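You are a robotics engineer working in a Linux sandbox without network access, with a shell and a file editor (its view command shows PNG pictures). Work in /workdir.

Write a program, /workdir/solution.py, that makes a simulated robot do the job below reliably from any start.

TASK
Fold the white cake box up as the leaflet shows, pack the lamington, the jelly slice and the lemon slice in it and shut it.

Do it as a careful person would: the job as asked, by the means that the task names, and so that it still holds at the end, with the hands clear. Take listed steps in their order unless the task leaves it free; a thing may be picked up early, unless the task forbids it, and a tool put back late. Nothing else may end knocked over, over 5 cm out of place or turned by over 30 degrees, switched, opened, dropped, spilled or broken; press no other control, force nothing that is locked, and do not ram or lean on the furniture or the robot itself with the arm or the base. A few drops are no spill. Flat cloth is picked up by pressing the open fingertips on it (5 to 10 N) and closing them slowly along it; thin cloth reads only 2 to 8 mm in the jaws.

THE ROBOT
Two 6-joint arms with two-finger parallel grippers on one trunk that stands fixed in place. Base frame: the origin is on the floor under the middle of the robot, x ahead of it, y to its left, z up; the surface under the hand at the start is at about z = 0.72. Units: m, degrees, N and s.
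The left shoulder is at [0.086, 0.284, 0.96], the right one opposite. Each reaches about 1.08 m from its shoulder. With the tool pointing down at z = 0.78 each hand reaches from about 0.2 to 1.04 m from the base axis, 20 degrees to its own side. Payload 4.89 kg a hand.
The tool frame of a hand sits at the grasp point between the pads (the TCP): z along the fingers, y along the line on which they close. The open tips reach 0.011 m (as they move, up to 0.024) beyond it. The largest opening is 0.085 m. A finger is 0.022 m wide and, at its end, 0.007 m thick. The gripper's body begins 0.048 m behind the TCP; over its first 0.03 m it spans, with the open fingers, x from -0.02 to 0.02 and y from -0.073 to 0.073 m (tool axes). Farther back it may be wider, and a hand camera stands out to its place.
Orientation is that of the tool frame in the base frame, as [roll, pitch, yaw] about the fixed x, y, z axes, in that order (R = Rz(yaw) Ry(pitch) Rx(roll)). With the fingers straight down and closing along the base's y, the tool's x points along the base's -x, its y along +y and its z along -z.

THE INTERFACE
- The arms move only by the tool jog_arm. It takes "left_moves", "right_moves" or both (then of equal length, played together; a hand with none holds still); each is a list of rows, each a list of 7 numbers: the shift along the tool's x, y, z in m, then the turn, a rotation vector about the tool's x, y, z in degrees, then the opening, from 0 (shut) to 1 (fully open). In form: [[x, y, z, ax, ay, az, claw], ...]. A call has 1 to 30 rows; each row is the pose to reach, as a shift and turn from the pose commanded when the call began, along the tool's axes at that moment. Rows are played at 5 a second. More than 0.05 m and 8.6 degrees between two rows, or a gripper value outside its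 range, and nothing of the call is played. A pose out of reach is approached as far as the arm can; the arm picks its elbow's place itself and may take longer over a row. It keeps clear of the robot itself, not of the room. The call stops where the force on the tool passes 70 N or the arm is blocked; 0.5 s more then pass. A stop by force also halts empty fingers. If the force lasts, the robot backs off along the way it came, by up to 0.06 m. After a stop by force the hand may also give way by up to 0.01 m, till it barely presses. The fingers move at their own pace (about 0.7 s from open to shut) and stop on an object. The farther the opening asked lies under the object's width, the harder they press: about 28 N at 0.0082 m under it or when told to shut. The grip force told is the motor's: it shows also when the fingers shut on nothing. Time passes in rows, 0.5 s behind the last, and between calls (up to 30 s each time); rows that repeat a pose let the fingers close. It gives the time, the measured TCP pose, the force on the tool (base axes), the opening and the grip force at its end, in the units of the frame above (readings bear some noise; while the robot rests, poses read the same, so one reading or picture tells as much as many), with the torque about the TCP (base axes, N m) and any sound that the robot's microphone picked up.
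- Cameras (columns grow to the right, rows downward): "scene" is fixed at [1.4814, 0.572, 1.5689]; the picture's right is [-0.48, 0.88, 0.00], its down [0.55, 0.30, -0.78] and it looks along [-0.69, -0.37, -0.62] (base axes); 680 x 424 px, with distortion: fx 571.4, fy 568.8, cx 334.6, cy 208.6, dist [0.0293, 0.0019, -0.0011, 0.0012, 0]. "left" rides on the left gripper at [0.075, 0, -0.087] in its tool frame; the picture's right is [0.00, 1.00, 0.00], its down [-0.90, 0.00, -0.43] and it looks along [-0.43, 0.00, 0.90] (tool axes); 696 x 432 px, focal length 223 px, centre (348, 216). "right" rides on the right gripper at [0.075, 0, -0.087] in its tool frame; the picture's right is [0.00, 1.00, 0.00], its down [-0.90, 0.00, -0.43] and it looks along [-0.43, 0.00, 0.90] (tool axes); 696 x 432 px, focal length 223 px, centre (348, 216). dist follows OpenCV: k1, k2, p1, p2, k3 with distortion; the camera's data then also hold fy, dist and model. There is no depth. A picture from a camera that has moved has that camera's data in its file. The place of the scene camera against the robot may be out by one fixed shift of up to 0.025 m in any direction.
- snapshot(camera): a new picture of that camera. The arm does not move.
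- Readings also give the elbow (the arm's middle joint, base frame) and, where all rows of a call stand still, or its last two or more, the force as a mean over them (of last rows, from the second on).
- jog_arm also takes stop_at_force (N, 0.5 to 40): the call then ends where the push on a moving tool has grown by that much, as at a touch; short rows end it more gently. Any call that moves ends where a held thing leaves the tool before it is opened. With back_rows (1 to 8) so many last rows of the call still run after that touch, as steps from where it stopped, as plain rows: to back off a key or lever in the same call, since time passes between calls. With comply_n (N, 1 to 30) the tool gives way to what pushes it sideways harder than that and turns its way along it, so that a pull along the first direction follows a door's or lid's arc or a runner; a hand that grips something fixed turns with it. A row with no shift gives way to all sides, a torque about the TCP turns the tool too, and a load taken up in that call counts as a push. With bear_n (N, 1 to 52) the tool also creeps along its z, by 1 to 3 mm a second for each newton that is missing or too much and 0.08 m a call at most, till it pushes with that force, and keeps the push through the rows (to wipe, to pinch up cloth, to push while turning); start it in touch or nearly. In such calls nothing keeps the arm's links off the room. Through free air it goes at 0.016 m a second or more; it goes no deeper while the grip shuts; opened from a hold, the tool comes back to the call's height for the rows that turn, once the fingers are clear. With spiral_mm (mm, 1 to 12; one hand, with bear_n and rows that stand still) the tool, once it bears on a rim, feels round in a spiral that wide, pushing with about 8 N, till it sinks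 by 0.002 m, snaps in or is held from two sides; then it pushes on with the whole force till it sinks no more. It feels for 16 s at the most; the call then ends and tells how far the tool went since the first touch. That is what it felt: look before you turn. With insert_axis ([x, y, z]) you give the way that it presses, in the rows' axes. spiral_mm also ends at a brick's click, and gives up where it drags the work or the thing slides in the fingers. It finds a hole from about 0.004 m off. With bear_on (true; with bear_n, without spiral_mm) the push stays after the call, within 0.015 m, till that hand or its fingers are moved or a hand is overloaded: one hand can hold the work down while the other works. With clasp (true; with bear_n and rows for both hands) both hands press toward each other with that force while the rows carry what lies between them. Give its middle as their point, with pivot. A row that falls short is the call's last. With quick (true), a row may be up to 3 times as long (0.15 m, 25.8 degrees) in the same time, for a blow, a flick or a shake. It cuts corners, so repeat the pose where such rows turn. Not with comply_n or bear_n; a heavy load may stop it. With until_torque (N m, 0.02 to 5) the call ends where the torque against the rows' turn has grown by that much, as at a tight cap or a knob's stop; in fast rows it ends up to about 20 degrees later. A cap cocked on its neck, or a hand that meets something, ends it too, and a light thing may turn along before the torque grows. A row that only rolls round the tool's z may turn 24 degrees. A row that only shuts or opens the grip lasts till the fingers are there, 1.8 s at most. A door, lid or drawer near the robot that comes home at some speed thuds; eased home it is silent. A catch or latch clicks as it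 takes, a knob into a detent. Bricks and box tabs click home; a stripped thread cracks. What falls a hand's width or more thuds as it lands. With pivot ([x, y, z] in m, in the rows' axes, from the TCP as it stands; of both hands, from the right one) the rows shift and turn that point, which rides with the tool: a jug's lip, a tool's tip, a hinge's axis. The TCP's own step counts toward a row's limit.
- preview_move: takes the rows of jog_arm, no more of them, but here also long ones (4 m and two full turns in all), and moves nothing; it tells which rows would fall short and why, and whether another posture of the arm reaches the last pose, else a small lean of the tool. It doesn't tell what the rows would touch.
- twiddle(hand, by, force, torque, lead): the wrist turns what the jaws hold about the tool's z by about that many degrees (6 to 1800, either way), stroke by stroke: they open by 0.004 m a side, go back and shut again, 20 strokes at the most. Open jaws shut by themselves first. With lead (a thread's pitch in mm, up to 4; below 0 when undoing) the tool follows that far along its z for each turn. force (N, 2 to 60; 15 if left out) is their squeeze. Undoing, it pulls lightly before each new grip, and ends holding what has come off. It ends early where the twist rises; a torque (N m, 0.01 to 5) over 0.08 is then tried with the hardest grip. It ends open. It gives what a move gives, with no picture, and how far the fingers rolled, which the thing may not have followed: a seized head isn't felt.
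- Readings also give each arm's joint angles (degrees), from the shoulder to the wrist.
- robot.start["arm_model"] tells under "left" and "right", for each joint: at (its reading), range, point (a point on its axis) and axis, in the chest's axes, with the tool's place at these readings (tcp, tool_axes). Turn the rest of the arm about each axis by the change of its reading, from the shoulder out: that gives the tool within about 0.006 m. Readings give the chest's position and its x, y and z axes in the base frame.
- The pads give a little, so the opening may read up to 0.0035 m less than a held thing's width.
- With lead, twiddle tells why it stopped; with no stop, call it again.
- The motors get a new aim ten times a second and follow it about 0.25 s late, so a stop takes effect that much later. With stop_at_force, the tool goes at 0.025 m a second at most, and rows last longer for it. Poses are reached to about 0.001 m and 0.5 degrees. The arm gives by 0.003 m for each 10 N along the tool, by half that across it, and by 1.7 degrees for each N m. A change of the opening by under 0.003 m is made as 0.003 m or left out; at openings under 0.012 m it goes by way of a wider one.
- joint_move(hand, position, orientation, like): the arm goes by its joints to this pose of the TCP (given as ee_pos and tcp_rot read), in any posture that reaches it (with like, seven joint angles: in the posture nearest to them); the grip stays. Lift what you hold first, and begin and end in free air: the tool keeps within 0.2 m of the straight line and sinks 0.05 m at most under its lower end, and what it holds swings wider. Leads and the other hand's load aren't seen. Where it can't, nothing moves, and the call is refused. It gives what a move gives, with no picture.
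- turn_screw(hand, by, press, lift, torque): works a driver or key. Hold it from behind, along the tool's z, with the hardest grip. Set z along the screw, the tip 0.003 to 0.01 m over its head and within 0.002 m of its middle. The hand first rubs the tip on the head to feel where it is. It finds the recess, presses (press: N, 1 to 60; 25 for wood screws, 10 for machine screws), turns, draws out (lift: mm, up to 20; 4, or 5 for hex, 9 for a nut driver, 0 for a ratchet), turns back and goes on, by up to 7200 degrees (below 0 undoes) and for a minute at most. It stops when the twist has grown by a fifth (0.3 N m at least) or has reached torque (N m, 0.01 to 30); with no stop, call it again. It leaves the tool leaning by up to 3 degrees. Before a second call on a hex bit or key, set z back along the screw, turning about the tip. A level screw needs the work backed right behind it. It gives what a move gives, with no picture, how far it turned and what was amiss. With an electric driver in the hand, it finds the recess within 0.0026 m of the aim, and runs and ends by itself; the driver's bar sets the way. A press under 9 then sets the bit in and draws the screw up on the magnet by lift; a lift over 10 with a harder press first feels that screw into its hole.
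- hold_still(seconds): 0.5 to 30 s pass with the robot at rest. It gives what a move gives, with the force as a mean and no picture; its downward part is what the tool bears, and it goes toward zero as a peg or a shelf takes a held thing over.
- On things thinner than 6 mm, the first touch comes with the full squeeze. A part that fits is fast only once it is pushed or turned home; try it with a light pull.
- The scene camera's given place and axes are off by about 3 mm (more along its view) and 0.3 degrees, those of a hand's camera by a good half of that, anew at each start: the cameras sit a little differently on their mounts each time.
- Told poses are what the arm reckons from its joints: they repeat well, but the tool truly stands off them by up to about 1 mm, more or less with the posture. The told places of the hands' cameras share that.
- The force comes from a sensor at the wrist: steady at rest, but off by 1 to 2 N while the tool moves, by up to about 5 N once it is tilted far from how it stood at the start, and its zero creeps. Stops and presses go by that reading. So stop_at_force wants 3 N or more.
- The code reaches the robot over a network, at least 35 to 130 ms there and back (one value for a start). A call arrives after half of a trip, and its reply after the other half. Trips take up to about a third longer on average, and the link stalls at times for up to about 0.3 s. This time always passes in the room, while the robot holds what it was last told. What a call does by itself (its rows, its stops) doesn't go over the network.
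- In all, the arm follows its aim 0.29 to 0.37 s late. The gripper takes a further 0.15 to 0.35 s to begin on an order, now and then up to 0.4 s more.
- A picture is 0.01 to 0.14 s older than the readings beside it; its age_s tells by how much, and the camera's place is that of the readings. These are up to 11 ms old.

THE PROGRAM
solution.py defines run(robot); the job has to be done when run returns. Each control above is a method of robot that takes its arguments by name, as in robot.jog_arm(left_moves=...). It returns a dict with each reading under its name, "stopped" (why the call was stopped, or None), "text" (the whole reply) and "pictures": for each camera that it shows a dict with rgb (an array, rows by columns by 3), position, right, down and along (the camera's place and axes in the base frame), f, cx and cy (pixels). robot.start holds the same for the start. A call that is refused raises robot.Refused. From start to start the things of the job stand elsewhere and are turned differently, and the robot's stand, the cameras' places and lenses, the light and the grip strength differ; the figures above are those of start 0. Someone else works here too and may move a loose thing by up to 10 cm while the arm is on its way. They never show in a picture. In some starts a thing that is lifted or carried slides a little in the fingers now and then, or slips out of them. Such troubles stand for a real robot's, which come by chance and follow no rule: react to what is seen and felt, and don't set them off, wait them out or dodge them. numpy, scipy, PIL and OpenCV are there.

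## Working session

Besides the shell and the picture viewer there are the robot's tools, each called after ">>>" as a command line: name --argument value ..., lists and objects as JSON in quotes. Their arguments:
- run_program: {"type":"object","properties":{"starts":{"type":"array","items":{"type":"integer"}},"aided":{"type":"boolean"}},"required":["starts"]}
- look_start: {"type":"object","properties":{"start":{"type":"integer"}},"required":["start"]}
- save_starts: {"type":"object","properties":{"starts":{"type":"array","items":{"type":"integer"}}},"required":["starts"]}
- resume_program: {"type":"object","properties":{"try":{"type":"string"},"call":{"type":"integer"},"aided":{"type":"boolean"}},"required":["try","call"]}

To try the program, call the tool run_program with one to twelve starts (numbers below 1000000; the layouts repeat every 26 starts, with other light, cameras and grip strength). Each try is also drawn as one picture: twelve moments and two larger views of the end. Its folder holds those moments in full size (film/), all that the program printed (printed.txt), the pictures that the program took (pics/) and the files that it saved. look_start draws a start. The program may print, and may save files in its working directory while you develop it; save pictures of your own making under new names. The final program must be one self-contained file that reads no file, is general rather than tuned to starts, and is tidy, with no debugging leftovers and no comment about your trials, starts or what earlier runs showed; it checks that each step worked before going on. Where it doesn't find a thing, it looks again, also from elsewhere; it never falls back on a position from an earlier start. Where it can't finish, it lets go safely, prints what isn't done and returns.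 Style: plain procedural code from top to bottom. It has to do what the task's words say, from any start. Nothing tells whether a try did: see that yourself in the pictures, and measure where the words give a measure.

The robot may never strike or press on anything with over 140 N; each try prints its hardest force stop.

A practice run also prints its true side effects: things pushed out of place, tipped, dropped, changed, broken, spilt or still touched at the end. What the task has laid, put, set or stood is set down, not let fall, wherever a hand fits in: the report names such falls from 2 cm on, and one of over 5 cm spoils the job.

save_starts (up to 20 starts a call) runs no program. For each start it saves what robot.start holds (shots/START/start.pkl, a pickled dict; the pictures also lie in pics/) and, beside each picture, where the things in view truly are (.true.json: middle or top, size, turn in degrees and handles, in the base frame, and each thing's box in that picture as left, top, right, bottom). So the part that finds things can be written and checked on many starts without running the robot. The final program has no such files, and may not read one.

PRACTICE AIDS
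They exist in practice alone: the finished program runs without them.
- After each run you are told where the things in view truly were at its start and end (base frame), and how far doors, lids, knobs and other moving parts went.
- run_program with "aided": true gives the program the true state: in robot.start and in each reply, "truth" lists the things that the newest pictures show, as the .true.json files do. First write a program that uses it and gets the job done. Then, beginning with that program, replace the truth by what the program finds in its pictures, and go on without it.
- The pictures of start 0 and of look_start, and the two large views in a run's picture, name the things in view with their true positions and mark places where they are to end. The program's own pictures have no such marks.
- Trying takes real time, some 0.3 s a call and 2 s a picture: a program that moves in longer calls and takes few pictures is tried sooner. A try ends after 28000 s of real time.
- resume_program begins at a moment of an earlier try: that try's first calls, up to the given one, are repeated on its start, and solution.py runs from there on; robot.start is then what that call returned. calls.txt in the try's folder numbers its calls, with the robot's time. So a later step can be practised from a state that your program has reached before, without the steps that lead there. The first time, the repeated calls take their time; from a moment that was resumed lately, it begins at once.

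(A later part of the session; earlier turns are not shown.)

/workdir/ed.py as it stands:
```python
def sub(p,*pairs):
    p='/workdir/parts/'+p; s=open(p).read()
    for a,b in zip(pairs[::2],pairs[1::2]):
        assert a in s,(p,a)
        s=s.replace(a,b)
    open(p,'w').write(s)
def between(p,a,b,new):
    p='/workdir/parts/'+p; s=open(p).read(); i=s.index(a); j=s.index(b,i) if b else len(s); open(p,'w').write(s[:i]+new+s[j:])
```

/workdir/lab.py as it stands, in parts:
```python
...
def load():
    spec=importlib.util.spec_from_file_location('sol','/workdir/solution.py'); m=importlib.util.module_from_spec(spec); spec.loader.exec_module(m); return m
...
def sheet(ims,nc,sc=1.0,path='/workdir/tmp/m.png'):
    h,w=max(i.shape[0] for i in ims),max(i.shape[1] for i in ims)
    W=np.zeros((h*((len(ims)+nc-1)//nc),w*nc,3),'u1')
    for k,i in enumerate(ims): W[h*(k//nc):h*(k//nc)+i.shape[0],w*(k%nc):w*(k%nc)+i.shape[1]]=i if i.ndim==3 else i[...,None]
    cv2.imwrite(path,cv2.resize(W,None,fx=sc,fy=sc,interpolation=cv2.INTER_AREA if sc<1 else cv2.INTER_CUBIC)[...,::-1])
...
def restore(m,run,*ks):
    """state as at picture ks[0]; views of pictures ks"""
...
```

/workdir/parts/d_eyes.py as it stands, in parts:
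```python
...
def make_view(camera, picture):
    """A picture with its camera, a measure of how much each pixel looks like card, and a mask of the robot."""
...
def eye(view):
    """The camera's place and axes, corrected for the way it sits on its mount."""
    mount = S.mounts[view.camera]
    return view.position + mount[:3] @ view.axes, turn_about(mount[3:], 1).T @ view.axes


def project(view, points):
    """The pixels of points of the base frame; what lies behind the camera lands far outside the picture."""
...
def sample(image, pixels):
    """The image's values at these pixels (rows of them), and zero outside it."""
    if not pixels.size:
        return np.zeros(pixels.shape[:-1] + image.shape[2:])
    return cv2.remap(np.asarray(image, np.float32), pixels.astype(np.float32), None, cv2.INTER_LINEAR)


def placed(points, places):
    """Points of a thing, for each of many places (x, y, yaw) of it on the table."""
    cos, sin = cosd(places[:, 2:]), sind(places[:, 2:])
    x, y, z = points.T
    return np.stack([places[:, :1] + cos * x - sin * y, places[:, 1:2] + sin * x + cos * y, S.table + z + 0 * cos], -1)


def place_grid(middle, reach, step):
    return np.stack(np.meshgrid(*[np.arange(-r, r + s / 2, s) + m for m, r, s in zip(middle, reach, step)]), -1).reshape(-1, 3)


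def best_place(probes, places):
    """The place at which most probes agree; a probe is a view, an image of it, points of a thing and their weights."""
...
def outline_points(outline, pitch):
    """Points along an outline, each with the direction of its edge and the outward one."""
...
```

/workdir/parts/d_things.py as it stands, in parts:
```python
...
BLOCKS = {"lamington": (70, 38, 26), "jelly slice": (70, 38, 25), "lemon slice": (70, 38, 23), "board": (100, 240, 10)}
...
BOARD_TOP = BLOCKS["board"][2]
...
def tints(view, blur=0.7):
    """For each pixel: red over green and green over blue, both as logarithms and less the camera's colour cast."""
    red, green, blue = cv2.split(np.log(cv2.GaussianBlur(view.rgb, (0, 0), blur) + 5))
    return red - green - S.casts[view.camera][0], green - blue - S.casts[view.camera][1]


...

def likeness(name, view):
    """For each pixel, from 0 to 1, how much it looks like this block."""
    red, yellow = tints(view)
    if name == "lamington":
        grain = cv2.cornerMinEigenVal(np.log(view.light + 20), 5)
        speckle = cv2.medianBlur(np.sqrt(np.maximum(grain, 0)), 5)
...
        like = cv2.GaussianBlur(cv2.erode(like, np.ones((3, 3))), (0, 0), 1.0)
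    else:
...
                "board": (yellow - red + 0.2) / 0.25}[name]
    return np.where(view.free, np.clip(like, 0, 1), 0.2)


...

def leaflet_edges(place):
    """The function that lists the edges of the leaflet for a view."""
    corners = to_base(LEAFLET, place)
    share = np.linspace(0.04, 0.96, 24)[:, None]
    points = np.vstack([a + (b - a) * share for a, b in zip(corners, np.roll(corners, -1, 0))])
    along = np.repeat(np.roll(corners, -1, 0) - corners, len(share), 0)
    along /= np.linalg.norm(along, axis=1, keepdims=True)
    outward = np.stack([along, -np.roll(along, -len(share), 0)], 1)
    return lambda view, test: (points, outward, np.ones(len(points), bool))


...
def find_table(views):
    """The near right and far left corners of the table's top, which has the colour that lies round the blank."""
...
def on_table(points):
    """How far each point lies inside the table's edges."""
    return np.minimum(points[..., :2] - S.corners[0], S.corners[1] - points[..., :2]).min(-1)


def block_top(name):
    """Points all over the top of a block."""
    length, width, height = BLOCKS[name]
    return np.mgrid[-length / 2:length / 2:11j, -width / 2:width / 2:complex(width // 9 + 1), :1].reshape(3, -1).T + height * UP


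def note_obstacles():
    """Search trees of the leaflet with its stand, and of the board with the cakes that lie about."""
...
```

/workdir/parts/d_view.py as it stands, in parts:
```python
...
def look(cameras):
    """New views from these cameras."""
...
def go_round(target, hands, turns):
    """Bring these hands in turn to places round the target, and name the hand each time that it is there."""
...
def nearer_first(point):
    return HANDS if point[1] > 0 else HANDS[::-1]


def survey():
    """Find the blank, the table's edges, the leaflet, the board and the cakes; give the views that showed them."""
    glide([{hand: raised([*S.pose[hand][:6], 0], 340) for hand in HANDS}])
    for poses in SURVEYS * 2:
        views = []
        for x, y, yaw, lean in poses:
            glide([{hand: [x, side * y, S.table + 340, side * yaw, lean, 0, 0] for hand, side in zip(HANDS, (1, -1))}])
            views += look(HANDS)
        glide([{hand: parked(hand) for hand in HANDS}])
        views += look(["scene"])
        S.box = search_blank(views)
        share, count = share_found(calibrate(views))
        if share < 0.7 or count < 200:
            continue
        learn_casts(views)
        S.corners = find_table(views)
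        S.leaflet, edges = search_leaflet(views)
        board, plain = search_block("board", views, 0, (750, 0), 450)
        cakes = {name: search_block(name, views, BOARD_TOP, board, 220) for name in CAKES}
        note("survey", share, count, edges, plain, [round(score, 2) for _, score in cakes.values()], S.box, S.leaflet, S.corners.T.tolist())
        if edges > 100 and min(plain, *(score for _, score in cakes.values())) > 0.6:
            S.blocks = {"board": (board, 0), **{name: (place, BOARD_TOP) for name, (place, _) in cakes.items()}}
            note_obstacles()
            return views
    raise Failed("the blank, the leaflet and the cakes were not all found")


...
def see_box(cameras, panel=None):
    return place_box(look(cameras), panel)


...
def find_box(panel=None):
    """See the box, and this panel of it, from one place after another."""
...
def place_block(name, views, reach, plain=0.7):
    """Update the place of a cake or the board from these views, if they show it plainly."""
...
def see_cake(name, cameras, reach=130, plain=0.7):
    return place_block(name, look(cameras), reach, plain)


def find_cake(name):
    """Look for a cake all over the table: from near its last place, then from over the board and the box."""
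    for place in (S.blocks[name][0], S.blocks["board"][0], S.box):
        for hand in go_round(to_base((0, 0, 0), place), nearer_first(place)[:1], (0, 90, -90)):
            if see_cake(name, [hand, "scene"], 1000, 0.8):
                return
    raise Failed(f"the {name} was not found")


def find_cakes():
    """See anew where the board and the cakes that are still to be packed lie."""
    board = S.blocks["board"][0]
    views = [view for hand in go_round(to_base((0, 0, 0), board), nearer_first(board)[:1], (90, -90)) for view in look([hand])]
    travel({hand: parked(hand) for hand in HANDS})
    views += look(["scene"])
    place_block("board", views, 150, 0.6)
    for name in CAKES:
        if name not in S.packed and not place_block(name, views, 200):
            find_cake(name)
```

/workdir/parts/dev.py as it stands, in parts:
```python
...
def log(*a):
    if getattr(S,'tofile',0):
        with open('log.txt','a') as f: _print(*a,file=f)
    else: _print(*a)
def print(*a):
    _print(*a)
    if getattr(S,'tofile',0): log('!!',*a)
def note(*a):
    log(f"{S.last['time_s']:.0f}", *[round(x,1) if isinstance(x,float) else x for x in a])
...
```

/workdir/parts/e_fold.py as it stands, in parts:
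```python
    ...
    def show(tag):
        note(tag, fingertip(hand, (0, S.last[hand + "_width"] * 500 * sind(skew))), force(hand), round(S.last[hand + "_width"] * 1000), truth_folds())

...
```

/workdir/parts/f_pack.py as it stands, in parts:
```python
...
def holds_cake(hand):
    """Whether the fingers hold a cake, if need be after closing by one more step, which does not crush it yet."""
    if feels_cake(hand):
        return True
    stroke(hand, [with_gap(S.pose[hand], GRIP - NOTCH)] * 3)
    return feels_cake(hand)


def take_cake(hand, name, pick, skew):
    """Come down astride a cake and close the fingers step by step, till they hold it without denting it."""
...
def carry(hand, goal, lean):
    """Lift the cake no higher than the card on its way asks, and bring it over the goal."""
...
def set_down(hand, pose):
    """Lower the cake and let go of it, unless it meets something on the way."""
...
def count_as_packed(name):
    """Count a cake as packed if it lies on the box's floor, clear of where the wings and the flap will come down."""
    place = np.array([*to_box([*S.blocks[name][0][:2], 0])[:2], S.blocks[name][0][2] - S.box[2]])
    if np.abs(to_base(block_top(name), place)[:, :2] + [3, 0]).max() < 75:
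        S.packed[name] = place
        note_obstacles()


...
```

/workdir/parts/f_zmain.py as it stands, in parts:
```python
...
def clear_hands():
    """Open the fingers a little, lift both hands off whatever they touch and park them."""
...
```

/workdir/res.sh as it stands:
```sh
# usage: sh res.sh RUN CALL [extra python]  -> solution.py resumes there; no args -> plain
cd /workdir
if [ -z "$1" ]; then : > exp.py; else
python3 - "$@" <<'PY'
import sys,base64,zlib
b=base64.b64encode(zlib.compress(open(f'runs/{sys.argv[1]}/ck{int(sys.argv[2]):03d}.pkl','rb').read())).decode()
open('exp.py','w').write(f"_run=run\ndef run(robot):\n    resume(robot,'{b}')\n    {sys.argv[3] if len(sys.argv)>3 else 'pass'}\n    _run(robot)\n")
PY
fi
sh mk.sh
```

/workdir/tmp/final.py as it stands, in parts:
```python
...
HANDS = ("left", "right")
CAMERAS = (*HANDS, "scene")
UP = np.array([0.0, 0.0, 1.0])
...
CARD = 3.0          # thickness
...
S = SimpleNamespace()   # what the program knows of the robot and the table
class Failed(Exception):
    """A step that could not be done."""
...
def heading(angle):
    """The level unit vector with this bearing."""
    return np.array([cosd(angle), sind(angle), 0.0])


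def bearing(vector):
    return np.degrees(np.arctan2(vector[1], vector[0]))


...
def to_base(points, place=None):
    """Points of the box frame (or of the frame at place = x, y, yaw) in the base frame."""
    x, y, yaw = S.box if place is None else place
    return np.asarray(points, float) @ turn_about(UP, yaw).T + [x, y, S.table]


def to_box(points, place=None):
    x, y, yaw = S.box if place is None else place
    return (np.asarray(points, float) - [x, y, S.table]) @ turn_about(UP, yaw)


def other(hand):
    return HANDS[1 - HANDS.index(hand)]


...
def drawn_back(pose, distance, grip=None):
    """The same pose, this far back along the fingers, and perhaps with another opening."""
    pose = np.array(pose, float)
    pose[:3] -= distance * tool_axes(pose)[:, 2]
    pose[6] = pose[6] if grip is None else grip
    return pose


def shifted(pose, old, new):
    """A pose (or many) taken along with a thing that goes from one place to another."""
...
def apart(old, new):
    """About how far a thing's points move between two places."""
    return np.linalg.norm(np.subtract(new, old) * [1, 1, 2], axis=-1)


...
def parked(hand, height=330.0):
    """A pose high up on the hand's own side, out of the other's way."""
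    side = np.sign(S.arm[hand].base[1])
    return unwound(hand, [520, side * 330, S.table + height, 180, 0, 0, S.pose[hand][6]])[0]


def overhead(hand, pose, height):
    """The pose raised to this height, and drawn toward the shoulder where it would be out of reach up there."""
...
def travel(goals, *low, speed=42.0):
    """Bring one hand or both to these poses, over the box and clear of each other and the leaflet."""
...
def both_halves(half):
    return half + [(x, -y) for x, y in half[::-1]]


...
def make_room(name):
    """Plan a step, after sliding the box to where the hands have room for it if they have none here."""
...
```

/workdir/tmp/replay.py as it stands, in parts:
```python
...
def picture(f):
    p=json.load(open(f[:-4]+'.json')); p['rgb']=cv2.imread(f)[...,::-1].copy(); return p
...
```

View /workdir/tmp/m.png

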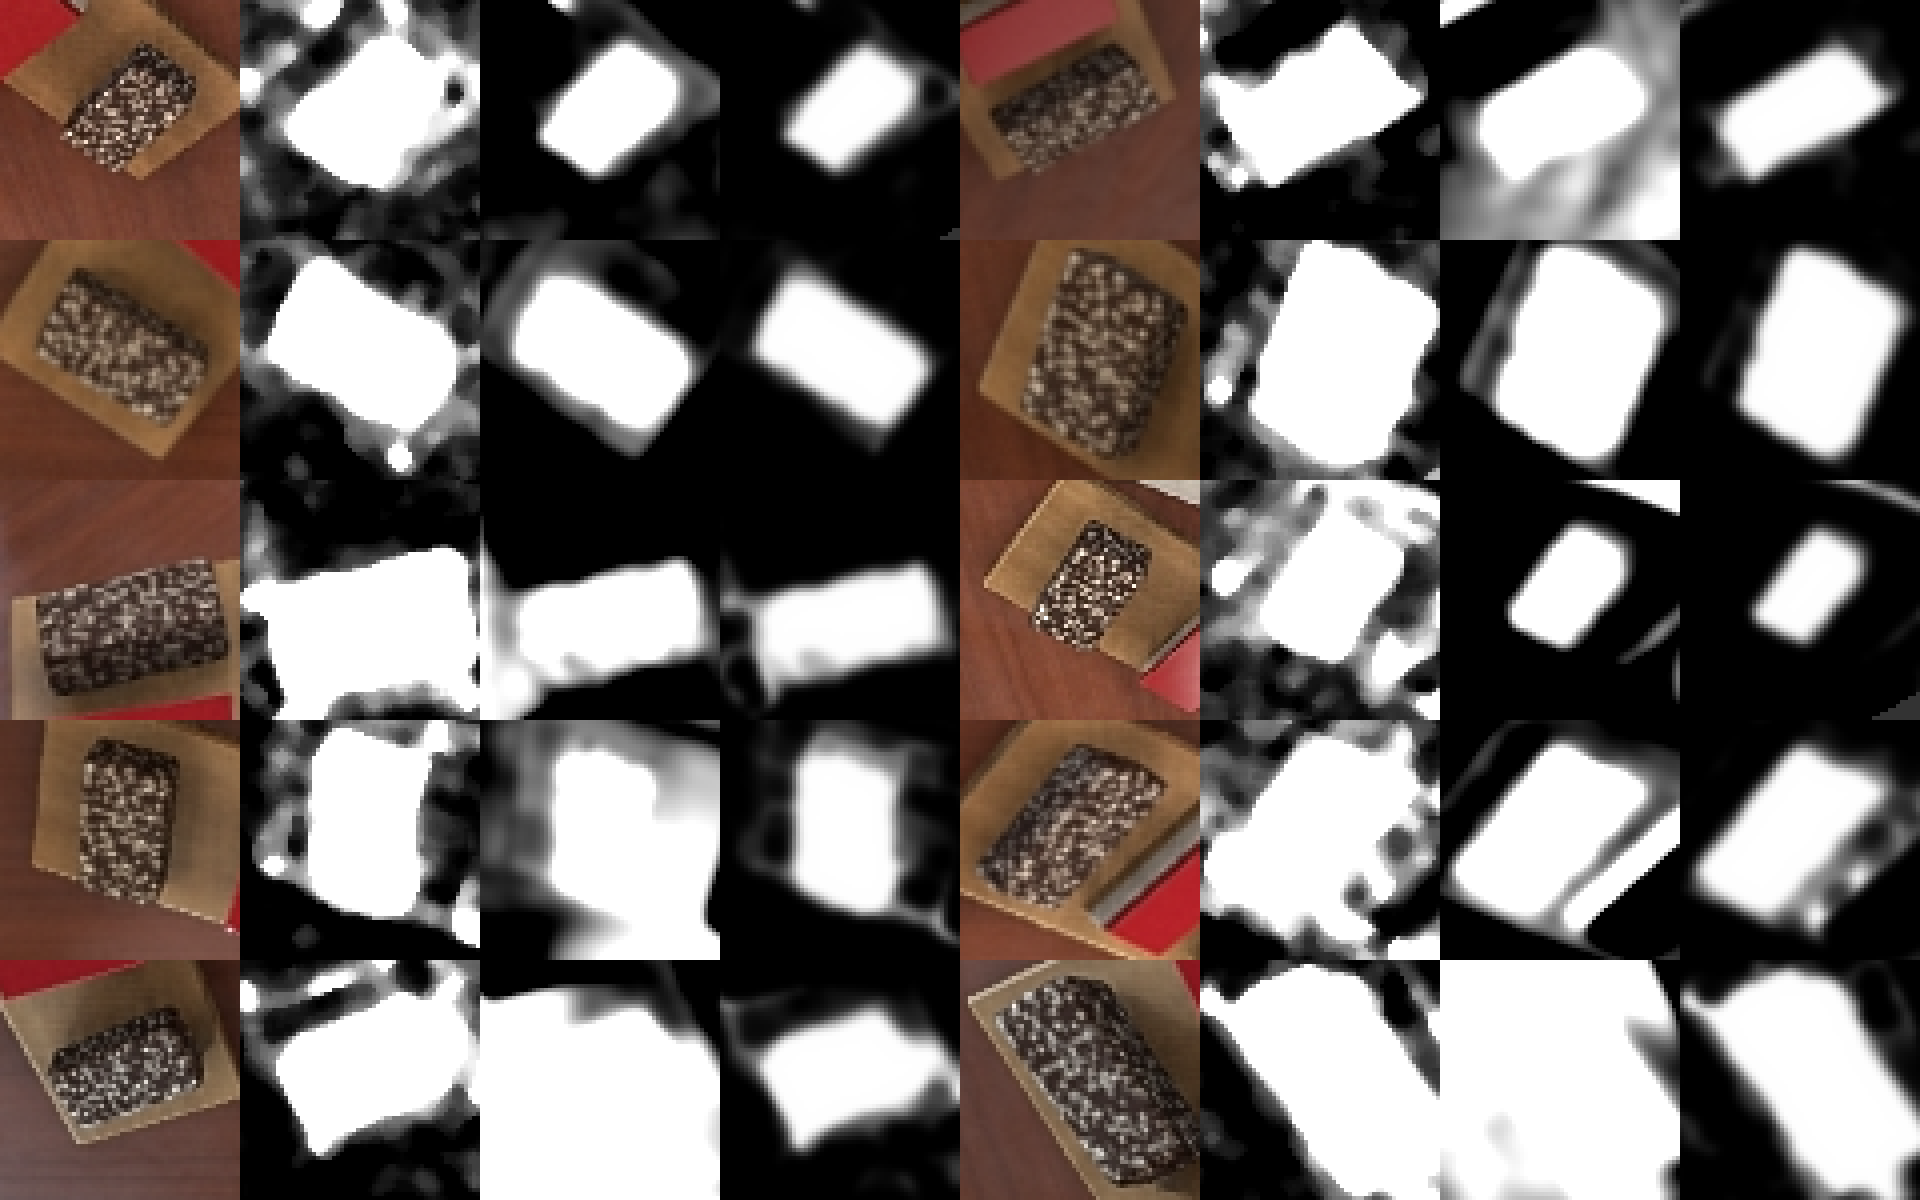

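```bash
cd /workdir && python3 - <<'E'
from ed import *
between('d_things.py','def likeness(name, view):','def leaflet_edges','''def likeness(name, view, burnt):
    """For each pixel, from 0 to 1, how much it looks like this block, or like the lemon slice burnt out to white."""
    red, yellow = tints(view)
    if burnt:
        like = (cv2.GaussianBlur(view.rgb[..., 2], (0, 0), 0.7) - 150) / 100
    elif name == "lamington":
        grain = cv2.cornerMinEigenVal(np.log(view.light + 20), 5)
        speckle = cv2.medianBlur(np.sqrt(np.maximum(grain, 0)), 5)
        like = np.clip([(speckle - 0.015) / 0.035, (0.58 - np.add(*tints(view, 2.0))) / 0.2], 0, 1).prod(0)
        like = cv2.GaussianBlur(cv2.erode(like, np.ones((3, 3))), (0, 0), 1.0)
    else:
        like = {"jelly slice": (red - 2 * yellow + 0.05) / 0.9, "lemon slice": (yellow - red - 0.15) / 0.3,
                "board": (yellow - red + 0.2) / 0.25}[name]
    return np.where(view.free, np.clip(like, 0, 1), 0.2)


def block_probes(name, images, base, gap, near=None):
    """Probes just inside and outside a block's outline; near a known place they allow for the sides that show."""
    length, width, height = BLOCKS[name]
    rows = outline_points(both_halves([(length / 2, width / 2), (-length / 2, width / 2)]), 2 + gap)
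    edge, out = rows[:, 0] + (base + height) * UP, rows[:, 2]
    probes = []
    for view, image in images:
        rim = edge.copy()
        if near is not None:
            rim[((to_box(eye(view)[0], near) - edge) * out).sum(1) > 0, 2] = base
        inner = rim if name == "lamington" else edge       # only the lamington's sides are like its top
        pairs = np.vstack([inner - gap * out, rim + gap * out])
        probes.append((view, image, pairs, np.repeat([1, -1], len(edge)) / len(edge)))
    return probes


def search_block(name, views, base, middle, reach, burnt=False):
    """The place of a block that stands at this height within reach of a point, and how plainly the best view shows it."""
    images = [(view, likeness(name, view, burnt)) for view in views]
    places = place_grid((*middle[:2], 0), (reach, reach, 82.5), (10, 10, 15))
    inside = on_table(places[:, :2])
    place, _ = best_place(block_probes(name, images, base, 9), places[inside >= min(inside.max(), 25)])
    for gap, span, step in ((5, (28, 28, 15), (4, 4, 3)), (2.5, (8, 8, 4), (2, 2, 2)), (1.2, (3, 3, 3), (0.5, 0.5, 1))):
        place, _ = best_place(block_probes(name, images, base, gap, place), place_grid(place, span, step))
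    ample, gap = (0.8, 8) if name == "lamington" else (0.35, 6)     # glare washes the colours out, but not the coconut
    plain = 0.0
    for view, image, points, _ in block_probes(name, images, base, gap, place):
        pixels = project(view, placed(points, place[None])).reshape(2, -1, 2)
        contrast = np.subtract(*sample(image, pixels)) * sample(view.free, pixels).min(0)
        plain = max(plain, np.clip(contrast / ample, -1, 1).mean())
    if name == "lemon slice" and base == BOARD_TOP and plain < 0.8 and not burnt:
        white = search_block(name, views, base, middle, min(reach, 100), True)
        if white[1] > 0.9:
            return white
    return place, plain if on_table(place[:2]) > 15 else 0.0


''')
sub('d_view.py','''        if edges > 100 and min(plain, *(score for _, score in cakes.values())) > 0.6:
            S.blocks = {"board": (board, 0), **{name: (place, BOARD_TOP) for name, (place, _) in cakes.items()}}
            note_obstacles()
            return views
''','''        if edges > 100 and plain > 0.6:
            S.blocks = {"board": (board, 0), **{name: (place, BOARD_TOP) for name, (place, _) in cakes.items()}}
            note_obstacles()
            if all(score > 0.7 or find_cake(name) for name, (_, score) in cakes.items()):
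                return views
''')
between('d_view.py','def find_cake(name):','def find_cakes','''def find_cake(name):
    """Look for a cake all over the table: from near its last place, then from over the board and the box."""
    for place in (S.blocks[name][0], S.blocks["board"][0], S.box):
        for turn in (0, 90, -90):
            for hand in go_round(to_base((0, 0, 0), place), nearer_first(place), (turn,)):
                views = look([hand, "scene"])
                if place_block(name, views, 20, 0.8) or place_block(name, views, 1000, 0.8):
                    return True
    return False


''')
sub('d_view.py','''        if name not in S.packed and not place_block(name, views, 200):
            find_cake(name)''','''        if not (name in S.packed or place_block(name, views, 200) or find_cake(name)):
            raise Failed(f"the {name} was not found")''')
E
grep -n "def go_round" -A10 parts/d_view.py | head -3; grep -n "def make_room" -B3 -A40 parts/f_room.py; grep -n "def apart" -A8 parts/*.py
```

```text
43:def go_round(target, hands, turns):
44-    """Bring these hands in turn to places round the target, and name the hand each time that it is there."""
45-    for hand in hands:
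107-        find_box()
108-
109-
110:def make_room(name):
111-    """Plan a step, after sliding the box to where the hands have room for it if they have none here."""
112-    for _ in range(4):
113-        choice = STEPS[name].plan(name, 5)
114-        move = None if choice and choice.score >= 5 else better_place(name)
115-        if move is None:
116-            break
117-        slide_box(*move)
118-    choice = STEPS[name].plan(name)
119-    if choice is None:
120-        raise Failed("the hands have no room")
121-    return choice
parts/a_head.py:136:def apart(old, new):
parts/a_head.py-137-    """About how far a thing's points move between two places."""
parts/a_head.py-138-    return np.linalg.norm(np.subtract(new, old) * [1, 1, 2], axis=-1)
```

```bash
cd /workdir && python3 - <<'E'
from ed import *
between('f_pack.py','def pack_cake(step):',None,'''def reach_cake(step):
    """Bring a hand over the next cake and see that it still lies there; give the plan and the pose for taking it."""
    confirmed = False
    for _ in range(5):
        plan = make_room(step)
        name, hand, planned = plan.name, plan.hand, S.blocks[plan.name][0]
        note(name, round(plan.score), hand, "slot", to_box([*plan.slot[:2], 0]).round(), "lean", plan.lean, "skew", plan.skew)
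        travel({hand: overhead(hand, drawn_back(plan.pick, 100), 105), other(hand): parked(other(hand))})
        if (see_cake(name, [hand]) or confirmed) and apart(planned, S.blocks[name][0]) < 15:
            return plan, shifted(plan.pick, planned, S.blocks[name][0])
        find_cakes()
        confirmed = apart(planned, S.blocks[name][0]) < 8      # other views show it where this one could not
    raise Failed(f"the {name} could not be reached")


def pack_cake(step):
    """Take the next cake gently by its long sides and set it down in the box."""
    plan, pick = reach_cake(step)
    name, hand, box = plan.name, plan.hand, S.box
    take_cake(hand, name, pick, plan.skew)
    try:
        carry(hand, plan.drop, plan.lean)
        if not (see_box(HANDS) or see_box(CAMERAS)) or apart(box, S.box) > 15:
            raise Failed("the box was not where it had been")
        set_down(hand, shifted(plan.drop, box, S.box))
    except Failed as trouble:
        print(f"{name}: {trouble}")
        if holds_cake(hand):
            carry(hand, pick, plan.lean)
            set_down(hand, pick)
        else:
            S.blocks[name] = np.array([*S.pose[hand][:2], S.blocks[name][0][2]]), 0
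            clear_hands()
        find_box()
        if not find_cake(name):
            raise Failed(f"the {name} was not found") from trouble
    else:
        S.blocks[name] = plan.slot + S.box - box, CARD
        if not see_cake(name, [hand], 20, 0.6):
            find_cake(name)     # if it shows nowhere else, it lies where the fingers were felt to let go of it
    count_as_packed(name)
''')
E
sh res.sh; grep -n "likeness\|block_probes\|find_cake" parts/dev*.py fake.py tmp/inject.py; time OMP_NUM_THREADS=1 python3 tmp/svreg.py; python3 - <<'E'
import pickle,numpy as np
a,b=(pickle.load(open(f'/workdir/tmp/svreg_{k}.pkl','rb')) for k in ('old','last'))
for x,y in zip(a,b):
    if np.abs(x[3]-y[3]).max()>20: print(x[0],x[3],y[3])
E
```

```text
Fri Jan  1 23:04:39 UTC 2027
score min/10/50 [[0.83, 0.91, 0.99], [0.83, 0.94, 1.0], [1.0, 1.0, 1.0], [1.0, 1.0, 1.0]]
err 50/90/max [[2.0, 3.2, 4.0], [1.1, 2.5, 4.3], [1.8, 2.9, 5.7]]
real	2m21.699s
user	3m56.472s
sys	0m31.548s
```

```bash
cd /workdir && for a in "(1.1,1,0.88) 0" "(0.92,1,1.1) 0" "(0.65,0.65,0.65) 0.8" "(1.6,1.6,1.6) 0"; do echo "== $a"; OMP_NUM_THREADS=1 python3 tmp/svreg.py $a 3 | sed 's/\(\.[0-9][0-9]\)[0-9]*/\1/g'; done
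```

```text
== (1.1,1,0.88) 0
score min/10/50 [[0.91, 0.95, 1.0], [0.84, 0.96, 1.0], [1.0, 1.0, 1.0], [1.0, 1.0, 1.0]]
err 50/90/max [[2.1, 3.1, 4.0], [1.0, 2.2, 2.8], [1.8, 2.9, 3.6]]
== (0.92,1,1.1) 0
score min/10/50 [[0.91, 0.95, 1.0], [0.79, 0.91, 0.99], [1.0, 1.0, 1.0], [1.0, 1.0, 1.0]]
err 50/90/max [[2.4, 3.4, 3.6], [1.0, 2.2, 2.8], [2.0, 2.9, 3.8]]
== (0.65,0.65,0.65) 0.8
score min/10/50 [[0.91, 0.95, 1.0], [0.88, 0.97, 1.0], [1.0, 1.0, 1.0], [1.0, 1.0, 1.0]]
err 50/90/max [[1.8, 3.0, 3.0], [1.1, 1.9, 2.8], [1.6, 2.8, 3.2]]
== (1.6,1.6,1.6) 0
score min/10/50 [[0.86, 0.91, 1.0], [0.59, 0.76, 0.97], [1.0, 1.0, 1.0], [1.0, 1.0, 1.0]]
err 50/90/max [[3.1, 6.1, 6.7], [1.0, 2.1, 2.7], [2.7, 4.2, 5.1]]
   044_start36 [0.91, 0.67, 1.0, 1.0] [6.7 1.1 0.5]
   049_start111 [0.99, 0.58, 1.0, 1.0] [5.6 2.1 2.1]
```

```bash
cd /workdir && cat > tmp/b117.py <<'E'
import sys,glob,os; sys.path.insert(0,'/workdir'); sys.path.insert(0,'/workdir/tmp')
import svreg,replay,lab,numpy as np
m=lab.load(); S=m.S; np.set_printoptions(precision=1,suppress=True)
run='049_start117'; V,true=svreg.views(m,f'tmp/sv_{run}.pkl'); S.corners=m.find_table(V); print(S.casts,true['lemon slice'])
S.pose={h:m.parked(h) for h in m.HANDS}
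for f in sorted(glob.glob(f'runs/{run}/pics/*.png'))[-24:]:
    cam=f.split('_')[-1][:-4]; S.pose={h:m.parked(h) for h in m.HANDS}; v=m.make_view(cam,replay.picture(f))
    p,s=m.search_block('lemon slice',[v],10,true['lemon slice'][0]+[20,-30,0],130); print(os.path.basename(f),p-true['lemon slice'][0],round(float(s),2))
E
python3 tmp/b117.py
```

```text
{'left': array([0., 0.]), 'right': array([0., 0.]), 'scene': array([0., 0.])} (array([885., 227.,  24.]), 10)
800_left.png [ 0.  -1.5  0.5] 1.0
802_left.png [ 0.5 -1.  -0.5] 1.0
804_scene.png [ 1.  -1.   0.5] 1.0
806_left.png [ 3.  -0.5 -0.5] 1.0
807_scene.png [-1.5  1.5  2.5] 0.97
809_left.png [  76.  -120.   -81.5] 0.57
813_left.png [ 0.  -2.  -0.5] 1.0
815_left.png [ 0.5 -1.   0.5] 1.0
817_scene.png [ 1.  -1.   0.5] 1.0
819_left.png [ 3.  -0.5 -0.5] 0.99
820_scene.png [-1.5  1.5  2.5] 0.97
822_left.png [  76.  -120.5  -80.5] 0.58
826_left.png [ 0.  -2.  -0.5] 1.0
828_left.png [ 1.  -1.  -0.5] 1.0
830_scene.png [ 1.  -1.   0.5] 1.0
832_left.png [ 3.  -0.5 -0.5] 1.0
833_scene.png [-2.   1.5  2.5] 0.97
835_left.png [  8.5 -62.  -91.5] 0.67
839_left.png [ 0.  -1.5 -0.5] 1.0
841_left.png [ 1.  -0.5  0.5] 1.0
843_scene.png [ 1.  -1.   0.5] 1.0
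845_left.png [ 3.  -0.5 -0.5] 1.0
846_scene.png [-1.5  1.5  2.5] 0.96
849_right.png [-101.5 -115.5   43.5] 0.0
```

```bash
cd /workdir && cat >> tmp/b117.py <<'E'
ims=[]
for k in ('809','835','839'):
    v=m.make_view('left',replay.picture(f'runs/{run}/pics/{k}_left.png')); t=true['lemon slice'][0]
    for reach in (100,20): p,s=m.search_block('lemon slice',[v],10,t,reach,True); print(k,reach,p-t,s)
    ims+=[v.rgb[60:300,230:600].astype('u1'),(255*m.likeness('lemon slice',v,True))[60:300,230:600].astype('u1'),(255*m.likeness('lemon slice',v,False))[60:300,230:600].astype('u1')]
lab.sheet(ims,3,1.3)
E
sed -i 's/\[-24:\]/[-1:]/' tmp/b117.py; python3 tmp/b117.py
```

```text
{'left': array([0., 0.]), 'right': array([0., 0.]), 'scene': array([0., 0.])} (array([885., 227.,  24.]), 10)
849_right.png [-101.5 -115.5   43.5] 0.0
809 100 [4.  0.  0.5] 0.8333333
809 20 [4.  0.  0.5] 0.8333333
835 100 [ 4.  -0.5  0.5] 0.8333333
835 20 [ 4.  -0.5  0.5] 0.8333333
839 100 [ 0.  -1.5 -0.5] 1.0
839 20 [ 0.  -1.5 -0.5] 1.0
```

View /workdir/tmp/m.png

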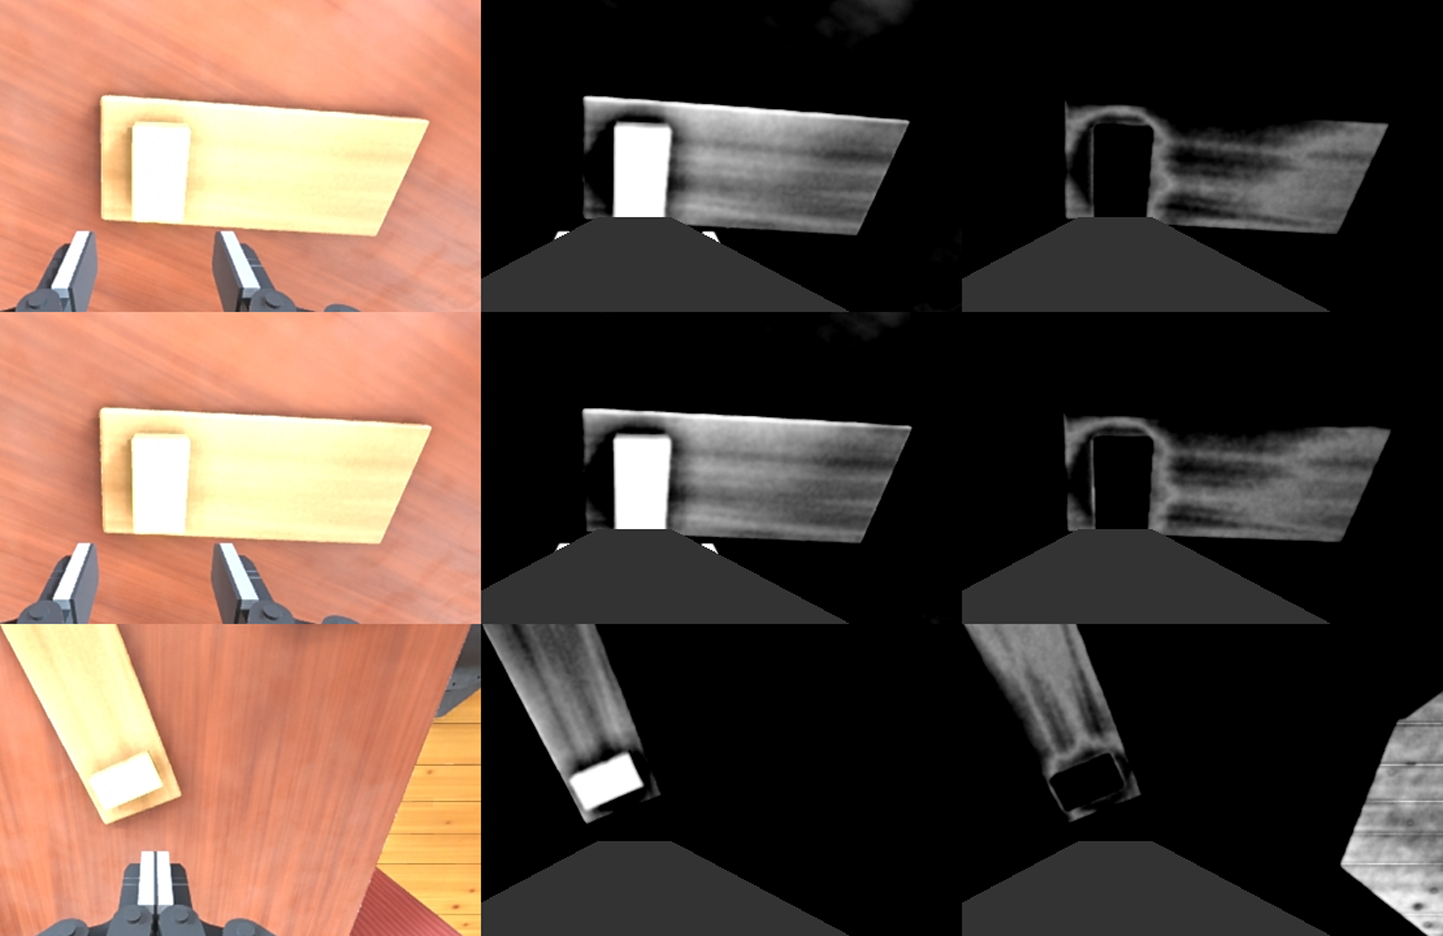

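```bash
cd /workdir && python3 - <<'E'
from ed import *
sub('d_things.py','base == BOARD_TOP and plain < 0.8','base == BOARD_TOP and plain < 0.9')
sub('f_pack.py','''        if (see_cake(name, [hand]) or confirmed) and apart(planned, S.blocks[name][0]) < 15:''','''        if confirmed or see_cake(name, [hand]) and apart(planned, S.blocks[name][0]) < 15:''')
E
sh res.sh; cat parts/dev_truth.py | head -40; cat > tmp/ds4.py <<'E'
import sys,glob,os,pickle; sys.path.insert(0,'/workdir'); sys.path.insert(0,'/workdir/tmp')
import lab,svreg,numpy as np
from multiprocessing import Pool
np.set_printoptions(precision=2,suppress=True)
def one(run):
    m=lab.load(); S=m.S; svreg.views(m,f'tmp/sv_{run}.pkl'); casts=S.casts; R=[]; rng=np.random.default_rng(0)
    ks=sorted(int(f[-7:-4]) for f in glob.glob(f'runs/{run}/keep*.pkl'))
    for k in ks[-45:]:
        r=pickle.load(open(f'runs/{run}/keep{k:03d}.pkl','rb')); cam=list(r['pics'])[0]
        if cam=='scene' or r['state'].get('carrier') or r['state']['folds'].get('lid',0)>20 or r['state']['folds'].get('back wall',0)<15: continue
        V=lab.restore(m,run,k); S.casts=casts; v=V[0]
        for n in m.CAKES:
            if n not in S.fresh: continue
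            t=S.T[n]; c=1000*np.array(t['centre']); base=round(1000*t['foot_top_z'][0]-720); base=10 if base>7 else 3 if base>1 else 0
            px=m.project(v,m.to_base(m.block_top(n)+base*m.UP,[*c[:2],t['yaw']]))
            if np.linalg.norm(v.position-c)>300 or m.sample(v.free,px[None]).mean()<0.99: continue
            if base==3 and np.hypot(*(v.position-c)[:2])>130: continue
            p,s=m.search_block(n,V,base,c[:2]+rng.uniform(-10,10,2),130 if base==10 else 20)
            far=c[:2]+170*m.heading(m.bearing(v.position[:2]-c[:2])+rng.uniform(-90,90))[:2]
            fp,fs=m.search_block(n,V,base,far,50)
            if np.hypot(*(fp[:2]-c[:2]))<30: fs=0
            R.append((n,base,run,k,float(s),np.hypot(*(p[:2]-c[:2])),abs((t['yaw']-p[2]+90)%180-90),float(fs)))
    return R
if __name__=='__main__':
    runs=[f[7:-4] for f in sorted(glob.glob('tmp/sv_*.pkl')) if glob.glob(f'runs/{f[7:-4]}/keep*')]
    R=sum(Pool(2).map(one,runs),[])
    for n in ('lamington','jelly slice','lemon slice'):
        for base in (10,3):
            A=[r for r in R if r[:2]==(n,base)]; X=np.array([r[4:] for r in A])
            print(n,base,len(A),'score',np.percentile(X[:,0],[0,5,50]),'err',np.percentile(X[:,1],[50,95,100]),'yaw',np.percentile(X[:,2],[50,100]),'false',np.sort(X[:,3])[-3:])
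            print('    ',[(r[2],r[3],round(r[4],2),round(float(r[5]),1)) for r in A if r[4]<0.72 or r[5]>6][:8])
E
time OMP_NUM_THREADS=1 python3 tmp/ds4.py
```

```text
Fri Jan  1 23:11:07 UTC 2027
class Spy:
    """dev: keeps the truth of every reply"""
    def __init__(s,r): s.r=r; s.start=r.start; s.Refused=r.Refused
    def __getattr__(s,k):
        f=getattr(s.r,k)
        def g(**a): S.calls+=1; return f(**a)
        return g
    def snapshot(s,camera):
        S.calls+=1
        r=s.r.snapshot(camera=camera); trace(r); p=dict(r['pictures'][camera]); p['rgb']=cv2.imencode('.png',p['rgb'])[1]
        S.kept=getattr(S,'kept',0)+1
        pickle.dump(dict(tag='look',time=S.last['time_s'],pics={camera:p},truth={camera:r.get('truth',[])},T=dict(S.T),state=state()),open(f'keep{S.kept:03d}.pkl','wb'))
        return r
def state(): return pickle.loads(pickle.dumps({k:v for k,v in vars(S).items() if k not in('robot','last','T','fresh','obstacles')}))
def ab(k): return ''.join(w[0] for w in k.split()).upper() if ' ' in k else k
def report(views,panel,reach,share,count):
    s=f"  see#{S.kept} {''.join(v.camera[0] for v in views)} {panel or ''} {'SEARCH' if reach else ''} {share:.2f}/{count}"
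    if 'box' in S.T:
        b=truth_box(); d=to_box([b[0],b[1],0]); s+=f" err({d[0]:.1f},{d[1]:.1f},{wrap(b[2]-S.box[2]):.1f}){'' if 'box' in S.fresh else '?'} "
        s+=' '.join(f"{ab(k)}={S.folds.get(k,0):.0f}/{v['now']:.0f}" for k,v in sorted(S.T.items()) if 'now' in v and k in S.fresh and (k==panel or abs(v['now']-S.folds.get(k,0))>3))
    note(s)
def report_cake(views,name,place,base,score):
    s=f"  see#{S.kept} {name} {place} base {base} score {score:.2f}"
    if name in S.T: t=S.T[name]; s+=f" err {np.r_[1000*np.array(t['centre'][:2])-place[:2],(t['yaw']-place[2]+90)%180-90]} z {t['foot_top_z']} tilt {t['tilt']}{'' if name in S.fresh else '?'}"
    note(s)
_begin=begin
def begin(robot):
    S.tofile=not getattr(S,"nock",0); S.calls=0; S.T={}; S.fresh=set(); _begin(Spy(robot)); trace(robot.start)
_truth_folds=truth_folds
def truth_folds(): return _truth_folds() if 'box' in S.T else ''
def checkpoint(name):
    note('CHECKPOINT',name,S.calls)
    if not getattr(S,'nock',0): pickle.dump((state(),S.T,{k:v for k,v in S.last.items() if k not in('pictures','truth')}),open(f'ck{S.calls:03d}.pkl','wb'))
def resume(robot,blob):
    import base64,zlib
    st,T,last=pickle.loads(zlib.decompress(base64.b64decode(blob))); vars(S).update(st); S.T=T; S.fresh=set(); S.tofile=1; S.last=last; S.robot=Spy(robot); note_obstacles()
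    global begin,survey,calibrate_close
    begin=lambda r:None; survey=lambda:None; calibrate_close=lambda v:True
lamington 10 28 score [0.83 0.98 1.  ] err [1.66 2.72 3.99] yaw [0.5 2.5] false [0.02 0.02 0.03]
     []
lamington 3 62 score [0.64 0.86 0.98] err [1.2  2.79 3.2 ] yaw [0.5 1.5] false [0.16 0.18 0.28]
     [('043_start29', 74, 0.64, 1.3), ('045_start49', 85, 0.66, 2.8)]
jelly slice 10 39 score [0.85 0.92 1.  ] err [1.82 4.59 7.17] yaw [0.5 1.5] false [0.28 0.3  0.33]
     [('045_start50', 65, 1.0, 7.2)]
jelly slice 3 37 score [0.75 0.82 1.  ] err [1.34 2.24 2.28] yaw [0.5 1.5] false [0.18 0.26 0.3 ]
     []
lemon slice 10 75 score [0.92 1.   1.  ] err [1.31 3.73 6.34] yaw [0.5 1.5] false [0.21 0.29 0.32]
     [('045_start50', 65, 1.0, 6.3)]
lemon slice 3 29 score [0.92 0.96 1.  ] err [1.34 4.53 5.24] yaw [0.5 2.5] false [0.02 0.03 0.16]
     []
real	0m18.892s
user	0m27.006s
sys	0m4.180s
```

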